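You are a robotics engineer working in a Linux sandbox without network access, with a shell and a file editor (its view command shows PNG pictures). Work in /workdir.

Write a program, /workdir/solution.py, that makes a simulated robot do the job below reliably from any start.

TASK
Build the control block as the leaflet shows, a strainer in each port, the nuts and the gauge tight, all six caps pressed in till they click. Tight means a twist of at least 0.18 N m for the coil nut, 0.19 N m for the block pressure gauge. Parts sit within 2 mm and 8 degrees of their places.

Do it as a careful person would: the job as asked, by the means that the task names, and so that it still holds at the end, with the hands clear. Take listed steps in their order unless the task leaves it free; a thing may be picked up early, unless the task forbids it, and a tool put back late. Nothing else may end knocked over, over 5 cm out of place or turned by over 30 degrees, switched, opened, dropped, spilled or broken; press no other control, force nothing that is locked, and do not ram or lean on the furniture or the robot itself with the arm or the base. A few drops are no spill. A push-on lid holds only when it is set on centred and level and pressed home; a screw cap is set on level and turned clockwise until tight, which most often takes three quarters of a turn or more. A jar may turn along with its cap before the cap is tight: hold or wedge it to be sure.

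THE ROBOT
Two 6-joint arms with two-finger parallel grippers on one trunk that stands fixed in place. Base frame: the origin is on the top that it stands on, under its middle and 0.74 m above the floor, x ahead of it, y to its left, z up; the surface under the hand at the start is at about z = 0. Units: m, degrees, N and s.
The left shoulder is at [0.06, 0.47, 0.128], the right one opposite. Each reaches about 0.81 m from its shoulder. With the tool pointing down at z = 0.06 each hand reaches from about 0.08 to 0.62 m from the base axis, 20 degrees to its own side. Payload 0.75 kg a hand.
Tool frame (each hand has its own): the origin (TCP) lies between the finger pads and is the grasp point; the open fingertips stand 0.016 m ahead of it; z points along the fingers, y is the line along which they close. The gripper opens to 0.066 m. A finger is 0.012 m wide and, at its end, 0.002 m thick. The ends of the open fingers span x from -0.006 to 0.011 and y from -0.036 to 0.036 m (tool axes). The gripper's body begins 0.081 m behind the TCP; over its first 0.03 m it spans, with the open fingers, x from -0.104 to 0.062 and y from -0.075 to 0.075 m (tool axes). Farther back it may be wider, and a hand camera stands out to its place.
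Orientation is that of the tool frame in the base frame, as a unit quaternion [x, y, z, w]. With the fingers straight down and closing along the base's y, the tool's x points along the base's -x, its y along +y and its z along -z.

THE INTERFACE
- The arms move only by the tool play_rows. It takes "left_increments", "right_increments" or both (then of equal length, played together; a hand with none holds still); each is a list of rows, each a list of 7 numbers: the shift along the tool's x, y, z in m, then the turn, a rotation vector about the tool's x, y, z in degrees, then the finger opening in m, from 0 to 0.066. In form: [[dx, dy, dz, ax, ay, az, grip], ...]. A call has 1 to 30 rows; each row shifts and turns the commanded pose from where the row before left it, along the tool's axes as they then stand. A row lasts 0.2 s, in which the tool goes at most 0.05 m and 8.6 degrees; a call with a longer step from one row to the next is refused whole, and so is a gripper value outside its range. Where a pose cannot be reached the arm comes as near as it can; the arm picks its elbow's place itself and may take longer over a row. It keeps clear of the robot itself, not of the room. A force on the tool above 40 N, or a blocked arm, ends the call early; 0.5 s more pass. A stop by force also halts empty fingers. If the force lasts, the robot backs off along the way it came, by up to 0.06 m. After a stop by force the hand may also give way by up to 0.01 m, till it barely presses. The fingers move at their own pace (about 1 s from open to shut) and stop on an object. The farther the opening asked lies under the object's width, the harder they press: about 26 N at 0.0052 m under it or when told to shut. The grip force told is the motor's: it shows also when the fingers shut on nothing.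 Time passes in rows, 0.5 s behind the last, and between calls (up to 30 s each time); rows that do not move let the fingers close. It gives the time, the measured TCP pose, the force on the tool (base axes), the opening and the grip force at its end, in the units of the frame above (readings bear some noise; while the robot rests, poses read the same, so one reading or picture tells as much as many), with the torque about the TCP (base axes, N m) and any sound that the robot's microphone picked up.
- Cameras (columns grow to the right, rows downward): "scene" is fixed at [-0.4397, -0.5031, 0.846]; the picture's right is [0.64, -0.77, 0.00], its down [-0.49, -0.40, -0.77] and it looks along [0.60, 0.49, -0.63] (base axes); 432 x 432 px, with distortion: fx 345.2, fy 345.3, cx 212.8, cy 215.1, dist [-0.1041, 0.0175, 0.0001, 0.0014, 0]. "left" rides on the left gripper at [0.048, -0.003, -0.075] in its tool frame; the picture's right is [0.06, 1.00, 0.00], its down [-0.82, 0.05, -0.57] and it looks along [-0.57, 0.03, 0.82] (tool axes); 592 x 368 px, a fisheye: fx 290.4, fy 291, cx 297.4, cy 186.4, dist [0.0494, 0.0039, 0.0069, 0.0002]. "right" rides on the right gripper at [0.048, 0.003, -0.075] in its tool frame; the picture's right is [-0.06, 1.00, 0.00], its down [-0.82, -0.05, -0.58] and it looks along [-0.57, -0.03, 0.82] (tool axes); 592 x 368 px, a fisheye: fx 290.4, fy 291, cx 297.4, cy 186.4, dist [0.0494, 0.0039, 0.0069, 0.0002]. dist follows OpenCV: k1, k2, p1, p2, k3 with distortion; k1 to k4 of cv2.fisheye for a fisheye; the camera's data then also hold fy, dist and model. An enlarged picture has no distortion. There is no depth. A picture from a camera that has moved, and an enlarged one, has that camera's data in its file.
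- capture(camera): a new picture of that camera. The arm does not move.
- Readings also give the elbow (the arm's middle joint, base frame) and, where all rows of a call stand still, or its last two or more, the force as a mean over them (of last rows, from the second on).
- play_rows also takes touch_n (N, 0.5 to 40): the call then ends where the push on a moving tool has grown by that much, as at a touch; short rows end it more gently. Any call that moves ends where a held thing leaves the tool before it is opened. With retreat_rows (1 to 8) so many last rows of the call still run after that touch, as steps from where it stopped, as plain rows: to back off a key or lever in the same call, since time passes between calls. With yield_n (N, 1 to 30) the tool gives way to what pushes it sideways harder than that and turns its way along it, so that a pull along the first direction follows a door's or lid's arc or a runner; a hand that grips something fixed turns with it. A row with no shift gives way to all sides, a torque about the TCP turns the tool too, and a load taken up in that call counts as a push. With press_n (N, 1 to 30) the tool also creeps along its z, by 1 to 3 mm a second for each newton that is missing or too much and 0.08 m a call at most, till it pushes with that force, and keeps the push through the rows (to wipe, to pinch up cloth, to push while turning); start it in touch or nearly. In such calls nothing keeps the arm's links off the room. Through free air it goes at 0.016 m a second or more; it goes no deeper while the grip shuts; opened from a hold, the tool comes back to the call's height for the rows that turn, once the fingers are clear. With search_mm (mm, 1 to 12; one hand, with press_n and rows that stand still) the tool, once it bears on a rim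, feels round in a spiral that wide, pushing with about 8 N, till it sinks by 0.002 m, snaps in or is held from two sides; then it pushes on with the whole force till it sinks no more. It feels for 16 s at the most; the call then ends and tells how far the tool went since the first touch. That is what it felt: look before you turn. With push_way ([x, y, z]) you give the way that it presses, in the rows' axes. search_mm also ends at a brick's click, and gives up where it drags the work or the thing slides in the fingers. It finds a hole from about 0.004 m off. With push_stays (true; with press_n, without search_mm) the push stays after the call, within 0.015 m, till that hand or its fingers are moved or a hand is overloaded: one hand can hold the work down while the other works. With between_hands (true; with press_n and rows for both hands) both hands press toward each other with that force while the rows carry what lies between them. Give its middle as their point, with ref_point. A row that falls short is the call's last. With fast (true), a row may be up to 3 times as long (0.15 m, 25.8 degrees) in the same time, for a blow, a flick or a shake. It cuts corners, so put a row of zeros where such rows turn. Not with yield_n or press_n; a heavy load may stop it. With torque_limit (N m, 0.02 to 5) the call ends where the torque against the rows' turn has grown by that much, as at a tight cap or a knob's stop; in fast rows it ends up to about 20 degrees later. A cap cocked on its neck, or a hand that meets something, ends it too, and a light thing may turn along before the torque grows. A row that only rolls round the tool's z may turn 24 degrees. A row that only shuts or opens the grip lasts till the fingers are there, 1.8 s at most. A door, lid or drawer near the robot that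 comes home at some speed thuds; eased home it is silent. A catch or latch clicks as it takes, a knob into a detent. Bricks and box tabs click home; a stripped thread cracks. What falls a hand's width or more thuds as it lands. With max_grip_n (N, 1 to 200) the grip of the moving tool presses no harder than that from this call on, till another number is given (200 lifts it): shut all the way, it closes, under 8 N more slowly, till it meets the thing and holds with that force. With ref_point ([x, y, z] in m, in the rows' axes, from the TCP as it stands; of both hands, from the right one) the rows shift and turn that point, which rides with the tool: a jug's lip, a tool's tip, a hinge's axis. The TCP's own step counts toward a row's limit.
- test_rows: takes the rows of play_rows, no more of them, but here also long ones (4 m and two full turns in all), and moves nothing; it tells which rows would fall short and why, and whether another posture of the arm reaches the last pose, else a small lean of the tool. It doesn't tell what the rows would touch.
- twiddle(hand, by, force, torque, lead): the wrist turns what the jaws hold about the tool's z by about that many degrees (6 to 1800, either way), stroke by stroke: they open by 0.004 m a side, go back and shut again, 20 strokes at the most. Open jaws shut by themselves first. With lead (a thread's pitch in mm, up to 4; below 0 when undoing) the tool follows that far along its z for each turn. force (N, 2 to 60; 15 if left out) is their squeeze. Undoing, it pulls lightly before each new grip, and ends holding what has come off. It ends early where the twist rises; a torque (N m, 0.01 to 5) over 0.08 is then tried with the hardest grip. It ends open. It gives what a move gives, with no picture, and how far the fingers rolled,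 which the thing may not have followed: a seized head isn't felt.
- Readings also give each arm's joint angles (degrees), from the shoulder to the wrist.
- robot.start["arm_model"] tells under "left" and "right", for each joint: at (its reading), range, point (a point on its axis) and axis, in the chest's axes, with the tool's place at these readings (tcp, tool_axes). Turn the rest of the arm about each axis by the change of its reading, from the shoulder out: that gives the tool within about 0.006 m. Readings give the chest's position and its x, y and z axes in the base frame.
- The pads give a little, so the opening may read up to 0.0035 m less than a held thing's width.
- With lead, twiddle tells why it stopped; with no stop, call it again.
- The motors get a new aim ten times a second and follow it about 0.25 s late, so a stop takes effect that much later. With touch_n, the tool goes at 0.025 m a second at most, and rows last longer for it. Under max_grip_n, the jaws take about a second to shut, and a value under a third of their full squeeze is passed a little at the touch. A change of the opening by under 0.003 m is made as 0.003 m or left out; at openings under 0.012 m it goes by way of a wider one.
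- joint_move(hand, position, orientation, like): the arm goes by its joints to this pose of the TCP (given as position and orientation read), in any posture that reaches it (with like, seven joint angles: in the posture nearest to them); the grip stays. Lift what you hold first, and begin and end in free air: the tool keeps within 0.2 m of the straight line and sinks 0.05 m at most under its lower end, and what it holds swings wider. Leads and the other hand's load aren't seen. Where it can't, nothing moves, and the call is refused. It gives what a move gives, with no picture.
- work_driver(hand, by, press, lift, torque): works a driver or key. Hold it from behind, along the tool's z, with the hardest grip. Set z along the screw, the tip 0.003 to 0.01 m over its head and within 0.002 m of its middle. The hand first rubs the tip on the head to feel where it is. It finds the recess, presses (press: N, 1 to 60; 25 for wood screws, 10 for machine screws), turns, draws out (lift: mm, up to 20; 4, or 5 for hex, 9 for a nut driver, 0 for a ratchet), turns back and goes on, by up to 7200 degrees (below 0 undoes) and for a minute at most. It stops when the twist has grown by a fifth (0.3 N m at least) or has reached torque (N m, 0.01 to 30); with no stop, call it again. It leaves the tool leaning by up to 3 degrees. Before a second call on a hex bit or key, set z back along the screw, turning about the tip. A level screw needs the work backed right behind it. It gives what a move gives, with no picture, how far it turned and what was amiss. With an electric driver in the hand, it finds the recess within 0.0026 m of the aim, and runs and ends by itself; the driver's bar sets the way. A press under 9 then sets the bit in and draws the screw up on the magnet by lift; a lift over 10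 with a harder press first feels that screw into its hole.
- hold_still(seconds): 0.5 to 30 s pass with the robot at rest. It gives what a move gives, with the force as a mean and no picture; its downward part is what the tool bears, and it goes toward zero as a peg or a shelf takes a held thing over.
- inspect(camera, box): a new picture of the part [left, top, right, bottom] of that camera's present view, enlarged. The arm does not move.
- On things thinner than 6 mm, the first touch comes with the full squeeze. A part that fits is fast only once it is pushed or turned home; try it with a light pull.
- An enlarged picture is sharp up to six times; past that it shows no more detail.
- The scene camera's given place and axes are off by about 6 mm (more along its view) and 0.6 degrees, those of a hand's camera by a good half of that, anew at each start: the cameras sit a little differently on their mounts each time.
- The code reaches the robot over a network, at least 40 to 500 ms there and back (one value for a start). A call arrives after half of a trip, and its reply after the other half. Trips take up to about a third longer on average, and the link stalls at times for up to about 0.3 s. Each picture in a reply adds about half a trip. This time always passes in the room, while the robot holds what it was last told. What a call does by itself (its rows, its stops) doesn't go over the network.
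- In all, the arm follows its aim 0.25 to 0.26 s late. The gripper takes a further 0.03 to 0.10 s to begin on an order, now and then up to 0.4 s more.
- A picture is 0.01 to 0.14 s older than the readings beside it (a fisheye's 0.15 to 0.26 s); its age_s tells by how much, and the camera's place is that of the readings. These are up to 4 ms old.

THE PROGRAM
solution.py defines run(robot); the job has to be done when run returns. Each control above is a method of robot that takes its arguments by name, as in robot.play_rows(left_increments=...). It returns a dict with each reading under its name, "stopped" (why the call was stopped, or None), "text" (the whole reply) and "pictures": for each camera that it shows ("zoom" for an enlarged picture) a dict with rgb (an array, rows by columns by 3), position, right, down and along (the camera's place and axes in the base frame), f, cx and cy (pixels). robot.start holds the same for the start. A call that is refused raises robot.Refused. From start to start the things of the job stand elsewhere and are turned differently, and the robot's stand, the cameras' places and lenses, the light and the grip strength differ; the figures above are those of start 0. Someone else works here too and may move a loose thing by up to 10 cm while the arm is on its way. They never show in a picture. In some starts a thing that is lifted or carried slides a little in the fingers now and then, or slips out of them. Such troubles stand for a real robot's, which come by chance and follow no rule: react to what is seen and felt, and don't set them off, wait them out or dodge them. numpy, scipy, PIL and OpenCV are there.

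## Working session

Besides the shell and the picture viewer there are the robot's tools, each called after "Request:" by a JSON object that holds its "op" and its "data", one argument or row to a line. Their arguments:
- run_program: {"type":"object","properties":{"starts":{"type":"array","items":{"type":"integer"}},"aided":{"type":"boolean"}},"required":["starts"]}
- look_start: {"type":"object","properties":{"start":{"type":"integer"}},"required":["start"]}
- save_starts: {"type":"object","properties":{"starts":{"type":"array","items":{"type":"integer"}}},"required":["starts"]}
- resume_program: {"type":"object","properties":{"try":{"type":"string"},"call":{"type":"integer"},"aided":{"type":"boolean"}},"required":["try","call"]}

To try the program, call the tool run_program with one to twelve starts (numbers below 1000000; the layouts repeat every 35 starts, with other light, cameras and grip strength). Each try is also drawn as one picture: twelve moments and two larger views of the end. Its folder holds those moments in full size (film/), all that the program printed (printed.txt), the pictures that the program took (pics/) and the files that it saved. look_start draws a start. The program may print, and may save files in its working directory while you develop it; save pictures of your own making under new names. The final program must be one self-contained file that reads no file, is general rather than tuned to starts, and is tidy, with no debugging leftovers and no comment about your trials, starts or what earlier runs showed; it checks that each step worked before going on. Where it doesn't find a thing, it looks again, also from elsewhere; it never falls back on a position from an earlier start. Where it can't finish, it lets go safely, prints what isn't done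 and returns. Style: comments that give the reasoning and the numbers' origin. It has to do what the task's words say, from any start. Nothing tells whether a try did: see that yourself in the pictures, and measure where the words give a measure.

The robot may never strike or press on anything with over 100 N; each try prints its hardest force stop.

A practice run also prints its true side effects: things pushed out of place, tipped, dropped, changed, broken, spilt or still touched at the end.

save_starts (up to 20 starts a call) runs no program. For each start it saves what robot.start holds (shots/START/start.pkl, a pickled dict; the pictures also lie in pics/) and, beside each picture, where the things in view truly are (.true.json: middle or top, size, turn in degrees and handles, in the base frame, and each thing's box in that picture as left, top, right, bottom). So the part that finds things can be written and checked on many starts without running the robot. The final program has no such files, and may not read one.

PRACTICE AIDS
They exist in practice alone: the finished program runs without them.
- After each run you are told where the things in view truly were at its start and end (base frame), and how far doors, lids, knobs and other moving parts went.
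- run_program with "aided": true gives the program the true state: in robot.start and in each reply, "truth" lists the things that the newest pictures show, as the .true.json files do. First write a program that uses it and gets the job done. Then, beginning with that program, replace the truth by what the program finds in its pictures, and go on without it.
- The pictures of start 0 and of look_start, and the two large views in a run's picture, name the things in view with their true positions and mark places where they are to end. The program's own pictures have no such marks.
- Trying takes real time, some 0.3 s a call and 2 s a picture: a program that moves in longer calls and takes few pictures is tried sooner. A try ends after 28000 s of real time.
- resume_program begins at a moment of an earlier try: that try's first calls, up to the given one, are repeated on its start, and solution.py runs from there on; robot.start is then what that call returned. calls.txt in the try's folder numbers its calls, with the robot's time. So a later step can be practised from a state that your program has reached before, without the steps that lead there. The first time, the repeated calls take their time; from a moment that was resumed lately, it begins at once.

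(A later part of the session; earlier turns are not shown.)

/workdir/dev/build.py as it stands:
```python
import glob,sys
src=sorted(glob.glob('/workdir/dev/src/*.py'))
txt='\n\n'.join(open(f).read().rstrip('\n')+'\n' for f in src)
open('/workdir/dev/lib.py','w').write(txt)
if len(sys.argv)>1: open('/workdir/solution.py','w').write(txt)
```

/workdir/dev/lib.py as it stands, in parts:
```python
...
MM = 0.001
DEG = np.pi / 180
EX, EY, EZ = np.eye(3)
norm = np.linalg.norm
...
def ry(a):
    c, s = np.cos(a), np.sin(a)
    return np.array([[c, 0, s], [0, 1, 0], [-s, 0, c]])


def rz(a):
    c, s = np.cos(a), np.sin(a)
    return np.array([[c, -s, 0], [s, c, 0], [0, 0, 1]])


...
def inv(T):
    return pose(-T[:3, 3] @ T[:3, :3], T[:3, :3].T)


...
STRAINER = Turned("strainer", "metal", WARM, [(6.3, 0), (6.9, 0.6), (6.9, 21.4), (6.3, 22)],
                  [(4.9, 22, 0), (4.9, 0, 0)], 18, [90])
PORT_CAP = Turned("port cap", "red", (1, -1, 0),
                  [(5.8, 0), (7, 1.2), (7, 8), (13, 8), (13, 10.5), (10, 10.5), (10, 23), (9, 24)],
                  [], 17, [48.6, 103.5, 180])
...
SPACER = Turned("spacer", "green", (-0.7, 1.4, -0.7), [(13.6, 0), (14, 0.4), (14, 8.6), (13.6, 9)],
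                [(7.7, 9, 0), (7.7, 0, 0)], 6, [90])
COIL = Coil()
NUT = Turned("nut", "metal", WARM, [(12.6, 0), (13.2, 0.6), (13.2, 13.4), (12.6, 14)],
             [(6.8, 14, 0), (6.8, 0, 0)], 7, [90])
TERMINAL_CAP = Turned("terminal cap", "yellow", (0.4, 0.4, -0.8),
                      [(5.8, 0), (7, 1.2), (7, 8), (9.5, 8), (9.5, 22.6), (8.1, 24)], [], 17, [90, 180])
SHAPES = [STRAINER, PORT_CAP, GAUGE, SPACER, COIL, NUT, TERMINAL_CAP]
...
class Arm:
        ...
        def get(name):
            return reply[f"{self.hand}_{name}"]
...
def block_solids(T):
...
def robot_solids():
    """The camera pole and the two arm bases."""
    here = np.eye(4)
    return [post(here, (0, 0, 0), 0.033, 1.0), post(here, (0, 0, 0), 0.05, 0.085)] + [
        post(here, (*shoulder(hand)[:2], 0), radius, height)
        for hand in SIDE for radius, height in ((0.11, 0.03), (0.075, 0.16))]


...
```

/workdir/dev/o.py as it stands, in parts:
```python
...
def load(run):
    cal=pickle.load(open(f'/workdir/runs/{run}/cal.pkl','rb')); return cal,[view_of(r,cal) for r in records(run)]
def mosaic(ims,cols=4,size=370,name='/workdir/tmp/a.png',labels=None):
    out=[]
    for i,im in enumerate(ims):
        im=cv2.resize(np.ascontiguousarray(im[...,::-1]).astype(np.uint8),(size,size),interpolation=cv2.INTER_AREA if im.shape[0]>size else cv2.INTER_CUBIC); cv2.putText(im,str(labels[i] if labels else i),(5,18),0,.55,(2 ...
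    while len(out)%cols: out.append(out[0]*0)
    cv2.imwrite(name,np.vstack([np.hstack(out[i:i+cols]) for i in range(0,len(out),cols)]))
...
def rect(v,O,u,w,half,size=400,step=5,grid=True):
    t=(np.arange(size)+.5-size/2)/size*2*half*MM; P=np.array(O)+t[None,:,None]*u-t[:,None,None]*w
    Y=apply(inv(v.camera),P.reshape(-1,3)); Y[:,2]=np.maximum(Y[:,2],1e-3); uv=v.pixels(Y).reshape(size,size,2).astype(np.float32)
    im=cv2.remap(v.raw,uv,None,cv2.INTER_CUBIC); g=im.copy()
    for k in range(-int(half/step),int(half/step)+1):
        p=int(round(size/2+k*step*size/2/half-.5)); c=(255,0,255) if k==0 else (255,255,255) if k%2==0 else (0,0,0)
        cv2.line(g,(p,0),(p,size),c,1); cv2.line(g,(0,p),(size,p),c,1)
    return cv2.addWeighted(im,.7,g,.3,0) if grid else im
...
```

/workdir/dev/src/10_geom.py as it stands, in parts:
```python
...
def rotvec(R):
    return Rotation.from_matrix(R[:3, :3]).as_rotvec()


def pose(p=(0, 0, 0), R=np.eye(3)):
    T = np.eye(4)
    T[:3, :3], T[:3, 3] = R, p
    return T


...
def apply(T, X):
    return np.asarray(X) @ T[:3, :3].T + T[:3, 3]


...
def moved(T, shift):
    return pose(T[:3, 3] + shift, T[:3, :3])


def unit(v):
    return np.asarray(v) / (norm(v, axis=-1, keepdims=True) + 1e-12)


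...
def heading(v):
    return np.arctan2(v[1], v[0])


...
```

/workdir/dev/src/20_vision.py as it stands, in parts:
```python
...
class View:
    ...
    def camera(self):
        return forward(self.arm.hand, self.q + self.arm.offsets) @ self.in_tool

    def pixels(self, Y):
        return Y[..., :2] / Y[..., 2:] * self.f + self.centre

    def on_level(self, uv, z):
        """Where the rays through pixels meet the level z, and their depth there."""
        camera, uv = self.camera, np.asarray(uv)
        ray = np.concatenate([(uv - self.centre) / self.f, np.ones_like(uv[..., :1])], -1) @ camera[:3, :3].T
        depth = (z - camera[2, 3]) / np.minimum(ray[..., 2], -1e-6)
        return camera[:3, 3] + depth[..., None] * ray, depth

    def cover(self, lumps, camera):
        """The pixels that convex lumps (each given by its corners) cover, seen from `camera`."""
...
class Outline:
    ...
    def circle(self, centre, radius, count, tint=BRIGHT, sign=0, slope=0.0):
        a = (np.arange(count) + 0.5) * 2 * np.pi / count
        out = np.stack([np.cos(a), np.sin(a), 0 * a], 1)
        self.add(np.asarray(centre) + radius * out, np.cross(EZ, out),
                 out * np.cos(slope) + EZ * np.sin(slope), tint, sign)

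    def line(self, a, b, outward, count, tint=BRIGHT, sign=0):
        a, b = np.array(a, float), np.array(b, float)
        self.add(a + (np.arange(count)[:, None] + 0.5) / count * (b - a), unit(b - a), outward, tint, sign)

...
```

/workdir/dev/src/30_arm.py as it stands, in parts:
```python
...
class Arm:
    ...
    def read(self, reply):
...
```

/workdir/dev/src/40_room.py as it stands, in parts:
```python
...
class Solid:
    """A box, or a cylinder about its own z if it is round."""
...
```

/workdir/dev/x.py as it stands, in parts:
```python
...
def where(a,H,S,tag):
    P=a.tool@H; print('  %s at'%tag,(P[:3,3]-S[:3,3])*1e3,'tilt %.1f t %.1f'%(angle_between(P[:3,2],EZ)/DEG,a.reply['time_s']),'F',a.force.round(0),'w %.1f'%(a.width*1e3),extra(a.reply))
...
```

View /workdir/tmp/a.png

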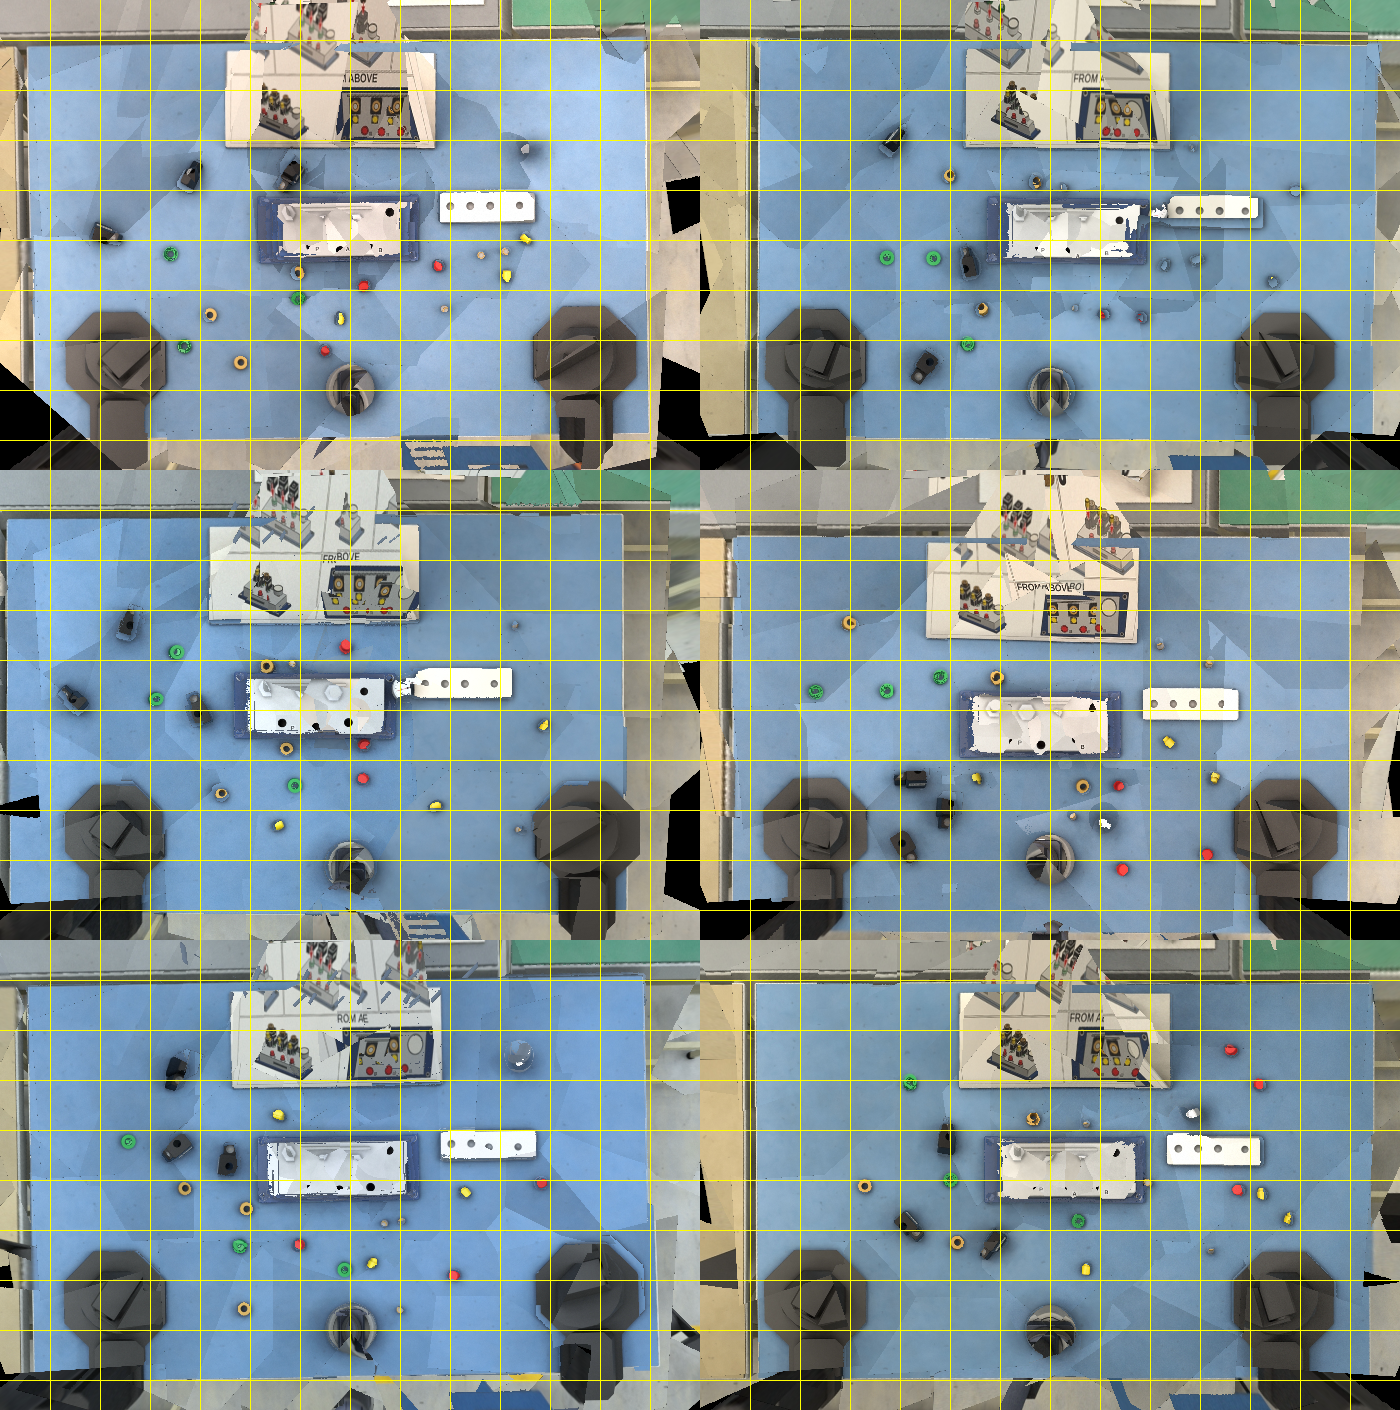

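```bash
cd /workdir/dev && python3 - <<'E'
from o import *
ims=[]
for s in (1,16):
    cal,V=load(f'017_start{s}'); B=cal['block']
    c=[]
    for v in V:
        for y in (-.198,.222):
            n=0
            for p in [(.163+t*.5,y,t*.85) for t in np.arange(0,.3,.02)]:
                Y=apply(inv(v.camera)@B,p); u=v.pixels(Y)
                n+= Y[2]>0 and (u>0).all() and (u<591).all() and not v.hidden[int(u[1]),int(u[0])]
            d=abs(apply(inv(B),v.camera[:3,3])[1]-y)
            if d>.1: c.append((n+d,v,y))
    for n,v,y in sorted(c,key=lambda t:-t[0])[:3]: ims.append(rect(v,apply(B,(.263,y,.15)),B[:3,0],EZ,200,500,20))
mosaic(ims,3,500)
E
```

```text
(no output)
```

View /workdir/tmp/a.png

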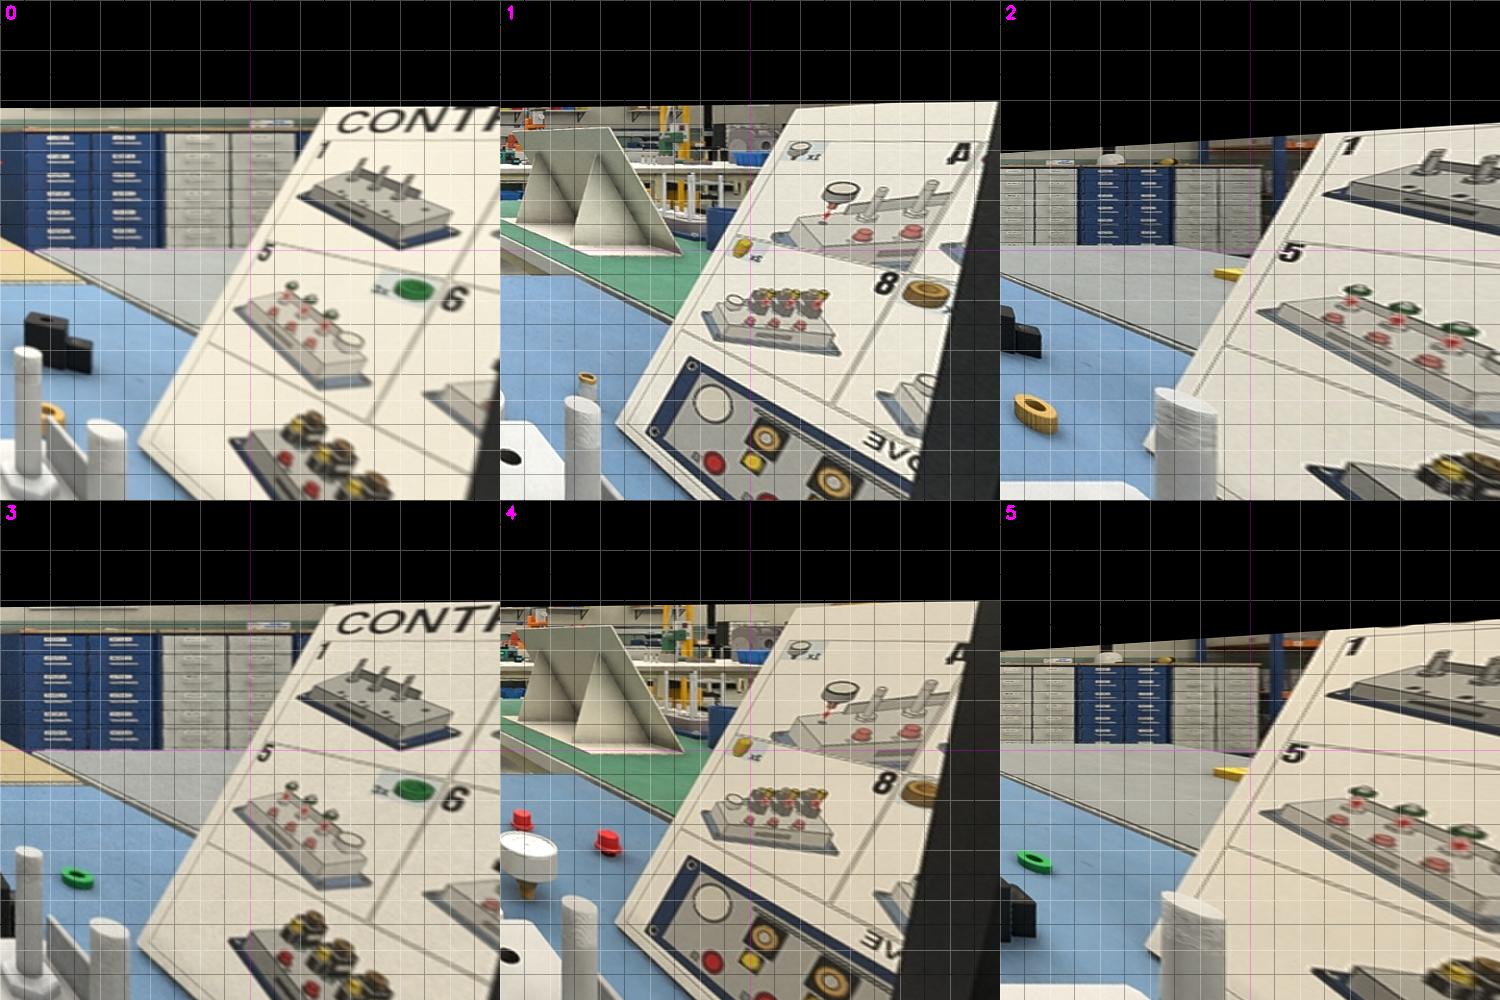

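```bash
cd /workdir/dev && cat >> o.py <<'E'
NAMES={'coil spacer':SPACER,'valve coil':COIL,'port strainer':STRAINER,'coil nut':NUT,'terminal cap':TERMINAL_CAP,'block port cap':PORT_CAP}
def truth_of(V):
    T={}
    for v in V:
        for t in v.rec['truth'] or []: T[t['name'],tuple(t['centre'])]=t
    return list(T.values())
E
python3 - <<'E'
from o import *
im=np.full((900,1500,3),255,np.uint8); im2=np.full((500,1500,3),255,np.uint8)
col={SPACER:(0,160,0),COIL:(0,0,0),STRAINER:(200,0,200),NUT:(0,100,200),TERMINAL_CAP:(0,220,220),PORT_CAP:(0,0,255),'table':(255,150,50),'plate':(150,0,0),'top':(160,160,160)}
rng=np.random.default_rng(0); tabs=[]
for s in (0,1,3,4,5,8,10,11,14,15,16,18):
    cal,V=load(f'017_start{s}'); TT=truth_of(V); B=cal['block']
    for v in V[::2]:
        f=v.rgb.astype(np.float32)+8; r,g,b=f.transpose(2,0,1)
        P,_=v.on_level(np.dstack(np.meshgrid(np.arange(592.),np.arange(592.))),0); Q=apply(inv(B),P)
        free=(v.hidden==0)&(v.cover([x.corners for x in block_solids(B)+robot_solids()],v.camera)==0)&(np.abs(Q[...,1])<.55)&(Q[...,0]>-.38)&(Q[...,0]<.13)
        m=free&(b>1.15*r)&(b>g)
        if m.sum()<20000: continue
        tab=np.median(f[m],0); tabs.append(np.r_[tab,np.log(tab[0]/tab[2]),np.log(tab[1]/np.sqrt(tab[0]*tab[2]))])
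        L=np.log(f/tab)
        def plot(key,px):
            for l in px:
                u=l[0]-l[2]; w=l[1]-(l[0]+l[2])/2
                cv2.circle(im,(int(300+u*380),int(450-w*380)),1,col[key],-1); cv2.circle(im2,(int(300+u*380),int(150-l[1]*150)),1,col[key],-1)
        def at(X):
            Y=apply(inv(v.camera),X); u=np.round(v.pixels(Y)).astype(int); ok=(Y[:,2]>0)&(u>=0).all(1)&(u<592).all(1); u=u[ok]; return u[v.hidden[u[:,1],u[:,0]]==0]
        plot('table',L[m][rng.integers(0,m.sum(),30)])
        u=at(apply(B,np.array([(x,y,.012) for x in(-.03,0,.03) for y in(-.15,.15)]))); plot('plate',L[u[:,1],u[:,0]]) if abs(apply(inv(B),v.camera[:3,3])[1])<.15 and 0 else 0
        u=at(apply(B,np.array([(-.01,y,.056) for y in(-.12,-.08,.12)]))); plot('top',L[u[:,1],u[:,0]])
        for t in TT:
            sh=NAMES[t['name']]; c=np.array(t['centre']); 
            if norm(c-v.camera[:3,3])>.4 or unit(v.camera[:3,3]-c)[2]<.75: continue
            X=c+[(0,0,0)] if sh in(PORT_CAP,TERMINAL_CAP,COIL,STRAINER) else c+np.array([(.0105,0,.004),(0,.0105,.004)])
            u=at(X); u=u[free[u[:,1],u[:,0]]]; plot(sh,L[u[:,1],u[:,0]])
for k in np.arange(-.5,3.1,.5): cv2.line(im,(int(300+k*380),0),(int(300+k*380),900),(200,200,200),1); cv2.line(im2,(int(300+k*380),0),(int(300+k*380),900),(200,200,200),1)
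for k in np.arange(-1,1.1,.5): cv2.line(im,(0,int(450-k*380)),(1500,int(450-k*380)),(200,200,200),1)
for k in np.arange(-2,1.1,.5): cv2.line(im2,(0,int(150-k*150)),(1500,int(150-k*150)),(200,200,200),1)
cv2.imwrite('/workdir/tmp/a.png',np.vstack([im,im2])); tabs=np.array(tabs); print(np.percentile(tabs,[0,5,50,95,100],0))
E
```

```text
[[ 95.   124.   149.    -0.57  -0.02]
 [104.   134.   162.25  -0.53  -0.  ]
 [124.   158.   189.    -0.4    0.03]
 [151.   184.   218.75  -0.31   0.04]
 [178.   209.   243.    -0.29   0.05]]
```

View /workdir/tmp/a.png

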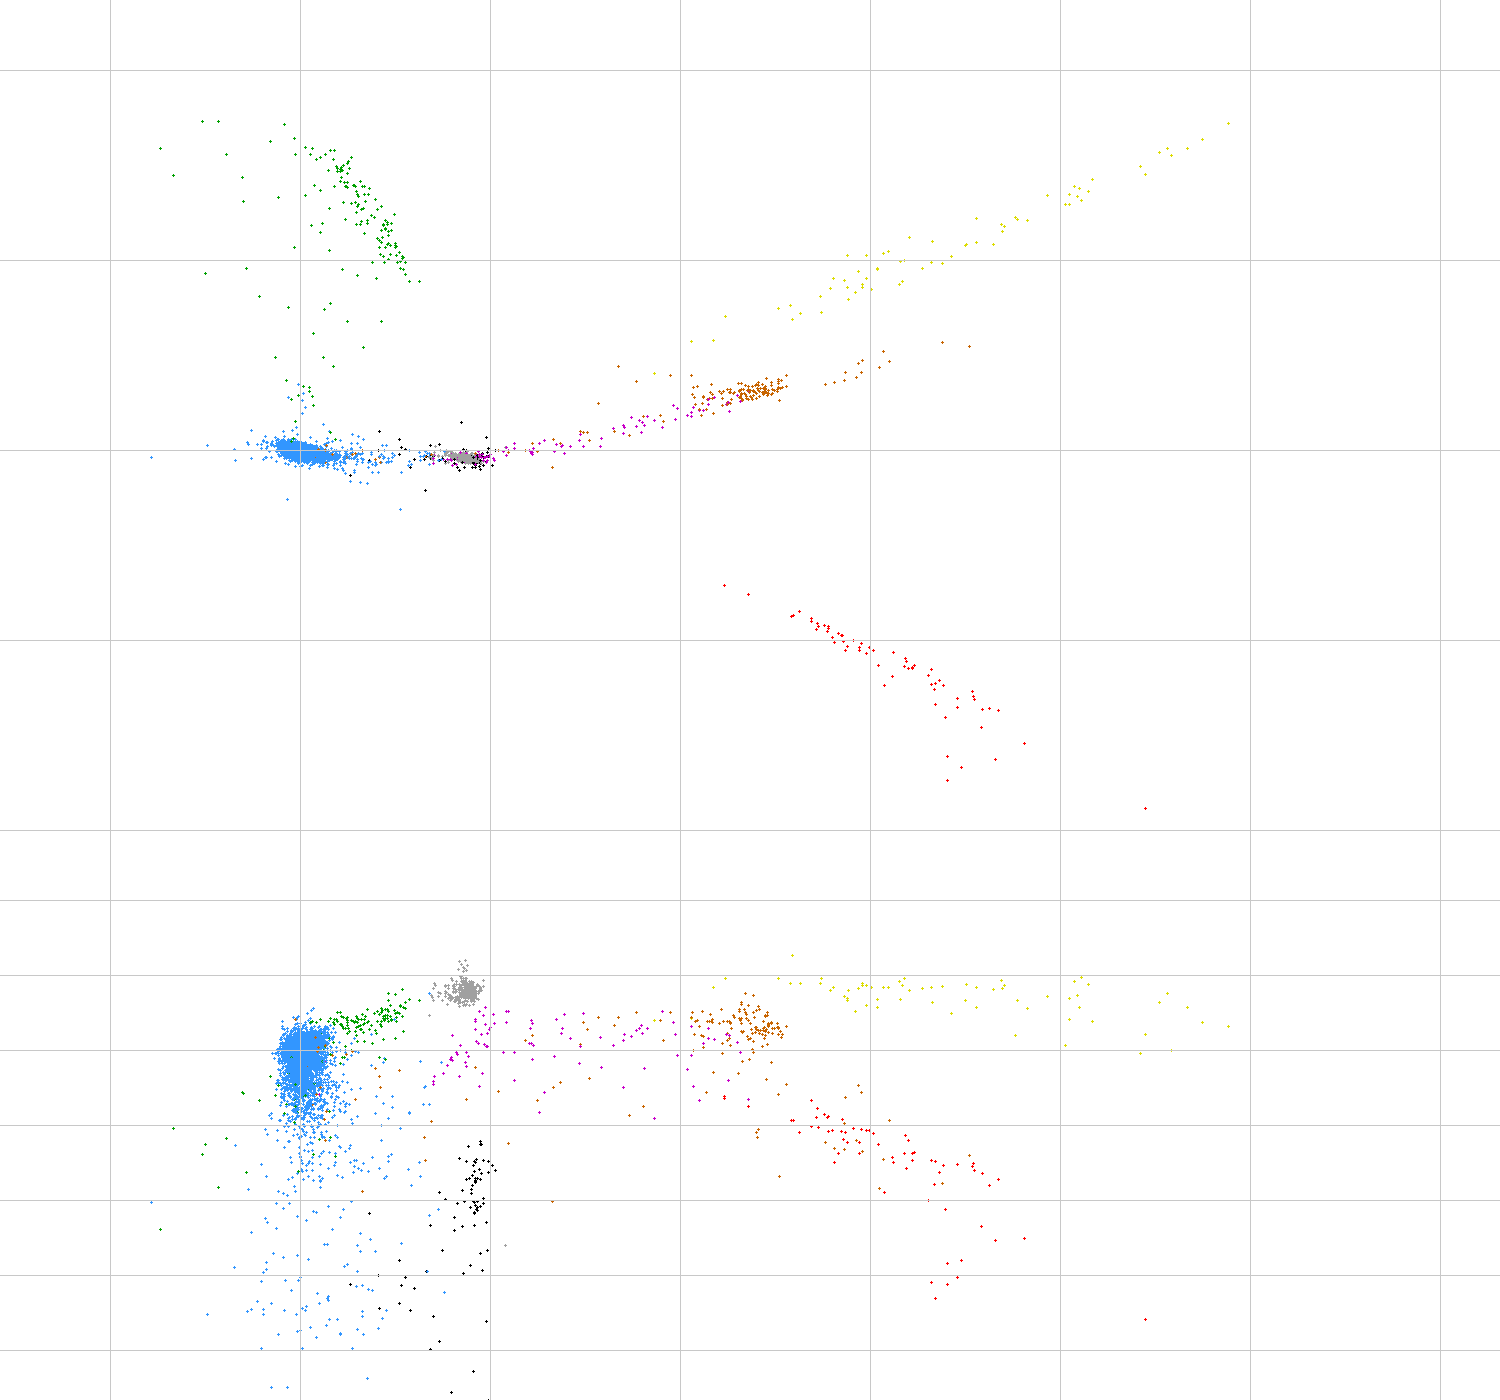

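```bash
cd /workdir/dev && cat > src/50_detect.py <<'E'
# ---------------------------------------------------------------- finding things on the table

TABLE_COLOUR = np.array([124, 158, 189])  # the blue mat's usual shade, for pictures that show little of it


def colour_masks(view, hidden):
    """Sorts the pixels by colour relative to the table's, which takes out exposure and colour cast.

    `warm` and `green` are logarithms of colour ratios. Measured in pictures under many lights:
    table 0, 0; grey 0.43, 0; brass 1.2, 0.15; yellow 1.6, 0.5; red 1.5, -0.55; green 0.15, 0.65.
    """
    rgb = view.rgb.astype(np.float32) + 8  # the offset calms the noise in dark pixels
    few = rgb[::4, ::4][hidden[::4, ::4] == 0]
    few = few[(few[:, 2] > 1.2 * few[:, 0]) & (few[:, 2] > few[:, 1]) & (few[:, 1] > 70)]
    r, light, b = np.log(rgb / np.float32(np.median(few, 0) if len(few) > 300 else TABLE_COLOUR)).transpose(2, 0, 1)
    warm, green = r - b, light - (r + b) / 2
    masks = {"green": (green > 0.22) & (warm < 0.6),
             "red": (green < -0.2) & (warm > 0.6),
             "yellow": (warm > 0.6) & (green > np.maximum(0.15, 0.3 * (warm - 0.43))),
             "black": (warm < 0.7) & (green < 0.22) & ((light < -1.2) | (light < -0.5) & (warm > 0.27))}
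    coloured = np.any(list(masks.values()), 0)
    masks["metal"] = (warm > 0.24) & ~coloured
    masks["brass"] = masks["metal"] & (warm > 0.65)
    masks["table"] = (np.abs(warm) < 0.2) & (np.abs(green) < 0.1) & (light > -0.9)
    return {name: (mask & (hidden == 0)).astype(np.uint8) for name, mask in masks.items()}


class Part:
    """A loose part at the pose T, lying in its shape's rest number `rest`; `weight` is how well it was seen."""

    def __init__(self, shape, T, rest=0, weight=0.0):
        self.shape, self.T, self.rest, self.weight = shape, T, rest, weight

    @property
    def middle(self):
        return apply(self.T, self.shape.middle)

    def lumps(self):
        return [apply(self.T, lump) for lump in self.shape.lumps]

    def solids(self):
        return [Solid(self.T, lump.min(0), lump.max(0), self.shape.round) for lump in self.shape.lumps]

    def refit(self, view, spread, reaches):
        """Fits the part's x, y, z and turn to the picture, with the doubts `spread`."""
        seen_from, T, middle = inv(view.camera), self.T, self.middle
        fit = self.shape.fit(view, lambda x: seen_from @ pose(middle + x[:3], rz(x[3])) @ moved(T, -middle),
                             spread, reaches)
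        self.T = view.camera @ fit.T
        return fit


def overlap(silhouette, blob, hidden):
    """Intersection over union outside the hidden pixels, and the share of the silhouette that shows."""
    showing = silhouette & ~hidden
    return (showing & blob).sum() / (showing | blob).sum(), showing.sum() / max(silhouette.sum(), 1)


def guesses_for(view, shape, blob, hidden, level):
    """Slides the silhouette of each way to lie over the blob; returns (overlap, part), the best first."""
    centre = np.argwhere(blob).mean(0)[::-1]
    place, depth = view.on_level(centre, level + shape.middle[2])
    zoom = 16 / (shape.span * view.f / depth)  # the part fills about 32 px of a window of 80
    window = np.c_[np.eye(2) * zoom, 40 - zoom * centre]
    inside, unknown = (cv2.warpAffine(np.float32(mask), window, (80, 80), borderValue=border)
                       for mask, border in ((blob, 0), (hidden, 1)))
    outside, seen_from, guesses = np.maximum(1 - inside - unknown, 0), inv(view.camera), []
    for rest, lying in enumerate(shape.rests):
        height = level + apply(lying, shape.middle)[2]
        place = view.on_level(centre, height)[0]
        for yaw in np.arange(1 if shape.round and abs(lying[2, 2]) > 0.99 else 18) * 20 * DEG:
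            T = pose((*place[:2], level), rz(yaw)) @ lying
            stamp = np.zeros((56, 56), np.uint8)
            for lump in shape.lumps:
                uv = (view.pixels(apply(seen_from @ T, lump)) - centre) * zoom + 28
                cv2.fillConvexPoly(stamp, cv2.convexHull(np.round(uv * 8).astype(np.int32)), 255, cv2.LINE_8, 3)
            stamp = cv2.blur(stamp, (3, 3)).astype(np.float32) ** 2 / 255 ** 2  # takes off the drawn border
            hit, miss = (cv2.matchTemplate(mask, stamp, cv2.TM_CCORR) for mask in (inside, outside))
            _, best, _, at = cv2.minMaxLoc(hit / (inside.sum() + miss))
            shift = view.on_level(centre + (np.array(at) - 12) / zoom, height)[0] - place
            guesses.append((best, Part(shape, moved(T, shift), rest)))
    return sorted(guesses, key=lambda guess: -guess[0])


def explain_blob(view, shapes, blob, hidden, level):
    """The part that explains the blob best by silhouette and edges, or None."""
    best, best_score = None, 0.5
    for shape in shapes:
        guesses, tried = guesses_for(view, shape, blob, hidden, level), []
        for share, part in guesses:
            if share < max(0.55, guesses[0][0] - 0.1) or len(tried) == 5:
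                break
            if any(norm(rotvec(inv(T) @ part.T)) < 45 * DEG for T in tried):
                continue
            tried.append(part.T)
            distance = norm(part.middle - view.camera[:3, 3])
            reach = max(4, 0.16 * shape.span * view.f / distance)
            fit = part.refit(view, (4 * MM, 4 * MM, 0.01 * MM, 0.2), np.geomspace(reach, 3, 4))
            share, showing = overlap(view.cover(part.lumps(), view.camera) > 0, blob, hidden)
            score = share * (0.5 + 0.5 * fit.score) + 0.03 * (part.rest == 0)
            if score > best_score and showing > 0.55 and fit.share > 0.45:
                best, best_score, part.weight = part, score, score * showing ** 2 / distance
    return best


def find_parts(view, masks, hidden, level=0.0):
    """All parts that lie on the given level in the picture."""
    found = []
    for colour in ("red", "yellow", "green", "black", "metal"):
        mask = cv2.morphologyEx(masks[colour], cv2.MORPH_OPEN, np.ones((3, 3), np.uint8))
        mask = cv2.morphologyEx(mask, cv2.MORPH_CLOSE, np.ones((3, 3), np.uint8))
        for contour in cv2.findContours(mask, cv2.RETR_EXTERNAL, cv2.CHAIN_APPROX_SIMPLE)[0]:
            centre, radius = cv2.minEnclosingCircle(contour)
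            place, depth = view.on_level(centre, level + 0.01)
            ray = view.camera[:3, 3] - place
            area, radius = cv2.contourArea(contour) * (depth / view.f) ** 2, radius * depth / view.f
            if area < 80 * MM ** 2 or norm(ray) > 0.6 or ray[2] < 0.55 * norm(ray):
                continue
            blob = cv2.drawContours(np.zeros_like(mask), [contour], 0, 1, -1) > 0
            brass = masks["brass"][blob].mean()
            shapes = [shape for shape in SHAPES if shape.colour == colour and area > 0.4 * shape.span ** 2
                      and radius < 1.6 * shape.span and brass >= {NUT: 0.3, STRAINER: 0.05}.get(shape, 0)]
            part = explain_blob(view, shapes, blob & (hidden == 0), hidden > 0, level)
            if part:
                found.append(part)
                masks["metal"][blob] = 0  # a coil's label and socket are no parts of their own
    return found


def find_footprint(sights, frame, size, height):
    """The pose of a box of known size: where the table is never seen bare, and bare all round.

    `sights` are views with their hidden and bare pixels; the search covers 0.7 m round `frame`.
    """
    step, count = 2 * MM, 700
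    grid = (np.dstack(np.meshgrid(np.arange(count), np.arange(count), [0], indexing="ij")) - (count / 2, count / 2, 0))
    bare, taken = np.zeros((2, count, count), bool)
    for (view, hidden, masks), z in itertools.product(sights, (0, height)):
        Y = apply(inv(view.camera) @ frame, grid * step + EZ * z)
        Y[..., 2] = np.where((Y[..., 2] > MM) & (norm(Y, axis=2) < 0.6), Y[..., 2], 1e-6)
        at = view.pixels(Y).clip(-9, 9999).astype(np.float32)
        bare |= cv2.remap(masks["table"], at, None, cv2.INTER_NEAREST) > 0
        taken |= cv2.remap(masks["metal"], at, None, cv2.INTER_NEAREST) > 0
    evidence, best = np.where(bare, -1, taken).astype(np.float32), (0, None)
    half = np.array(size) / 2 / step
    offsets = np.dstack(np.meshgrid(*[np.arange(-int(norm(half)) - 8, int(norm(half)) + 9)] * 2, indexing="ij"))
    for yaw in np.arange(-20, 21, 2) * DEG:
        beyond = (np.abs(offsets @ rz(yaw)[:2, :2]) - half).max(2)
        stamp = np.float32(np.clip(-beyond, -1, 1) * (np.abs(beyond) < 7))
        score = cv2.filter2D(evidence, -1, stamp) / np.abs(stamp).sum()
        score[cv2.filter2D(np.float32(bare), -1, np.float32(beyond < -3)) > 0.1 * (beyond < -3).sum()] = 0
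        if score.max() > best[0]:
            at = np.unravel_index(score.argmax(), score.shape)
            best = score.max(), frame @ pose(grid[at] * step, rz(yaw))
    return best
E
cat >> src/40_room.py <<'E'


LEAFLET_FOOT, RACK_SIZE = (0.19, 0.42), (0.06, 0.19)


def leaflet_solids(T):
    """The leaflet's board leans back by 30 degrees from the front edge of its foot; props stand behind it."""
    board = T @ pose((-LEAFLET_FOOT[0] / 2, 0, 0.002), ry(30 * DEG))
    return [Solid(board, (-0.002, -0.212, 0), (0.16, 0.212, 0.335))]


def rack_solids(T):
    return [Solid(T, (-0.031, -0.096, 0), (0.031, 0.096, 0.021))]
E
sed -i 's|^        self.corners = self.middle + (np.array.*|&\n        self.corners[:, 2] = np.maximum(self.corners[:, 2], 0)|' src/40_room.py
python3 build.py && cat > t7.py <<'E'
from o import *
for s in (0,1,3,4,5,8,10,11,14,15,16,18):
    cal,V=load(f'017_start{s}'); B=cal['block']; t0=time.time()
    S=[]
    for v in V[:19]:
        h=v.hidden|v.cover([x.corners for x in block_solids(B)+robot_solids()],v.camera); h=cv2.dilate(h,np.ones((7,7),np.uint8))
        S.append((v,h,colour_masks(v,h)))
    o=[]
    for size,z in ((LEAFLET_FOOT,0),(RACK_SIZE,.02)):
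        sc,T=find_footprint(S,B,size,z); D=inv(B)@T; o+=[sc,*D[:2,3]*1000,heading(D[:,0])/DEG]; cal[size]=T
    pickle.dump(cal,open(f'/workdir/runs/017_start{s}/cal.pkl','wb'))
    print(s,np.array(o),'%.1f s'%(time.time()-t0))
E
python3 t7.py
```

```text
0 [   0.4   258.     40.     -0.      0.86   38.   -298.     -0.  ] 5.0 s
1 [   0.27 -506.      8.      0.      0.83   38.   -284.      0.  ] 4.9 s
3 [   0.27 -508.    182.      0.      0.85   38.   -290.      0.  ] 4.9 s
4 [   0.26 -510.      6.      0.      0.84   38.   -298.      0.  ] 4.8 s
5 [   0.27 -510.      8.     -0.      0.83   38.   -298.     -0.  ] 4.9 s
8 [   0.27 -508.     10.     -0.      0.81   38.   -298.     -0.  ] 5.0 s
10 [   0.26 -510.      6.     -0.      0.81   38.   -298.     -0.  ] 4.8 s
11 [   0.27 -506.    204.      0.      0.83   40.   -298.      2.  ] 4.8 s
14 [   0.27  374.    -84.      0.      0.84   38.   -298.      0.  ] 4.5 s
15 [   0.36  262.    -10.     -0.      0.81   38.   -300.     -0.  ] 4.6 s
16 [   0.27 -508.      6.      0.      0.86   38.   -298.      0.  ] 5.0 s
18 [   0.26 -508.     14.     -0.      0.86   38.   -298.     -0.  ] 5.0 s
```

```bash
cd /workdir/dev && sed -i 's/for v in V\[:19\]/for v in V[:int(sys.argv[1])]/' t7.py && python3 t7.py 33
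```

```text
0 [   0.46 -512.   -168.     -0.      0.81   38.   -306.     -0.  ] 7.1 s
1 [   0.35 -510.     -8.      0.      0.77   38.   -294.     -2.  ] 7.0 s
3 [   0.34 -508.   -284.      0.      0.66   42.   -304.     -2.  ] 6.9 s
4 [   0.31 -510.      4.      0.      0.76   38.   -304.     -2.  ] 7.0 s
5 [   0.3   468.   -314.     -0.      0.77   38.   -308.      2.  ] 6.6 s
8 [   0.35 -510.     10.     -0.      0.76   38.   -304.     -2.  ] 6.9 s
10 [   0.43 -510.   -180.     -0.      0.63   42.   -304.      2.  ] 6.6 s
11 [   0.36 -512.    -34.      0.      0.73   38.   -288.      2.  ] 6.9 s
14 [   0.35 -508.      4.      0.      0.73   40.   -292.      2.  ] 6.5 s
15 [   0.78  262.    -26.     -0.      0.44 -448.   -164.     -0.  ] 6.6 s
16 [   0.32 -510.     -6.      0.      0.78   38.   -288.     -2.  ] 6.5 s
18 [   0.37 -510.     10.     -0.      0.79   40.   -288.     -0.  ] 6.7 s
```

```bash
cd /workdir/dev && python3 - <<'E'
p='src/50_detect.py'; s=open(p).read()
s=s[:s.index('def find_footprint')]+'''def find_footprint(sights, frame, size, level):
    """The pose of a pale rectangle of known size with bare table round it, or None.

    `sights` are views with their colour masks. They vote on a map round `frame`, near and steep
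    views the most; a vote for the table counts double, as a pale pixel may only hide it.
    """
    step, count, band = 0.0025, 440, 6
    grid = (np.dstack(np.meshgrid(np.arange(count), np.arange(count), [0], indexing="ij"))
            - (count / 2, count / 2, 0)) * step
    votes = np.zeros((2, count, count))
    for view, masks in sights:
        Y = apply(inv(view.camera) @ frame, grid + EZ * level)
        weight = (view.camera[2, 3] / norm(Y, axis=2) ** 2) ** 3 * (Y[..., 2] > 0.02)
        at = view.pixels(np.maximum(Y, (-9, -9, 0.02))).astype(np.float32)
        votes += [share * weight * cv2.remap(masks[name], at, None, cv2.INTER_NEAREST)
                  for name, share in (("metal", 1), ("table", 2))]
    evidence = np.float32((votes[0] - votes[1]) / (votes.sum(0) + 1))
    half, best = np.array(size) / 2 / step, (0.3, None)
    reach = np.arange(-int(norm(half)) - band, int(norm(half)) + band + 1)
    offsets = np.dstack(np.meshgrid(reach, reach, indexing="ij"))
    for yaw in np.arange(-20, 21, 2) * DEG:
        beyond = (np.abs(offsets @ rz(yaw)[:2, :2]) - half).max(2)
        stamp = np.float32(np.clip(-beyond, -1, 1) * (np.abs(beyond) < band))
        score = cv2.filter2D(evidence, -1, stamp / np.abs(stamp).sum(), borderType=cv2.BORDER_CONSTANT)
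        if score.max() > best[0]:
            best = score.max(), frame @ pose(grid[np.unravel_index(score.argmax(), score.shape)], rz(yaw))
    EV.append(evidence)
    return best
EV=[]
'''
open(p,'w').write(s)
E
python3 build.py; sed -i 's/S.append((v,h,colour_masks(v,h)))/S.append((v,colour_masks(v,h)))/; s/RACK_SIZE,.02/RACK_SIZE,.01/; s/; D=inv(B)@T/; T=B if T is None else T; D=inv(B)@T/' t7.py; echo 'mosaic([np.dstack([e[::-1,::-1]*127+128]*3) for e in EV[::4]],3,440)' >> t7.py;  python3 t7.py 33
```

```text
0 [   0.58  257.5    12.5    -2.      0.87   37.5  -300.     -0.  ] 1.9 s
1 [   0.59  260.      2.5     0.      0.82   40.   -300.      0.  ] 1.8 s
3 [   0.53  260.      0.      0.      0.82   42.5  -300.      0.  ] 2.0 s
4 [   0.58  257.5    15.      2.      0.9    40.   -300.      0.  ] 2.0 s
5 [   0.63  262.5    17.5    -2.      0.94   40.   -300.     -0.  ] 2.1 s
8 [   0.6   260.      0.     -0.      0.94   37.5  -297.5    -0.  ] 2.0 s
10 [   0.62  247.5   -52.5    -0.      0.84   42.5  -297.5     2.  ] 2.0 s
11 [   0.53  255.     55.      0.      0.92   37.5  -300.      0.  ] 2.1 s
14 [   0.53  260.      0.      0.      0.88   40.   -300.      0.  ] 2.1 s
15 [   0.58  260.    -25.     -0.      0.89   35.   -300.     -0.  ] 2.0 s
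16 [   0.65  260.      0.      0.      0.89   37.5  -300.      0.  ] 2.2 s
18 [   0.64  260.      0.     -0.      0.93   40.   -300.     -0.  ] 2.1 s
```

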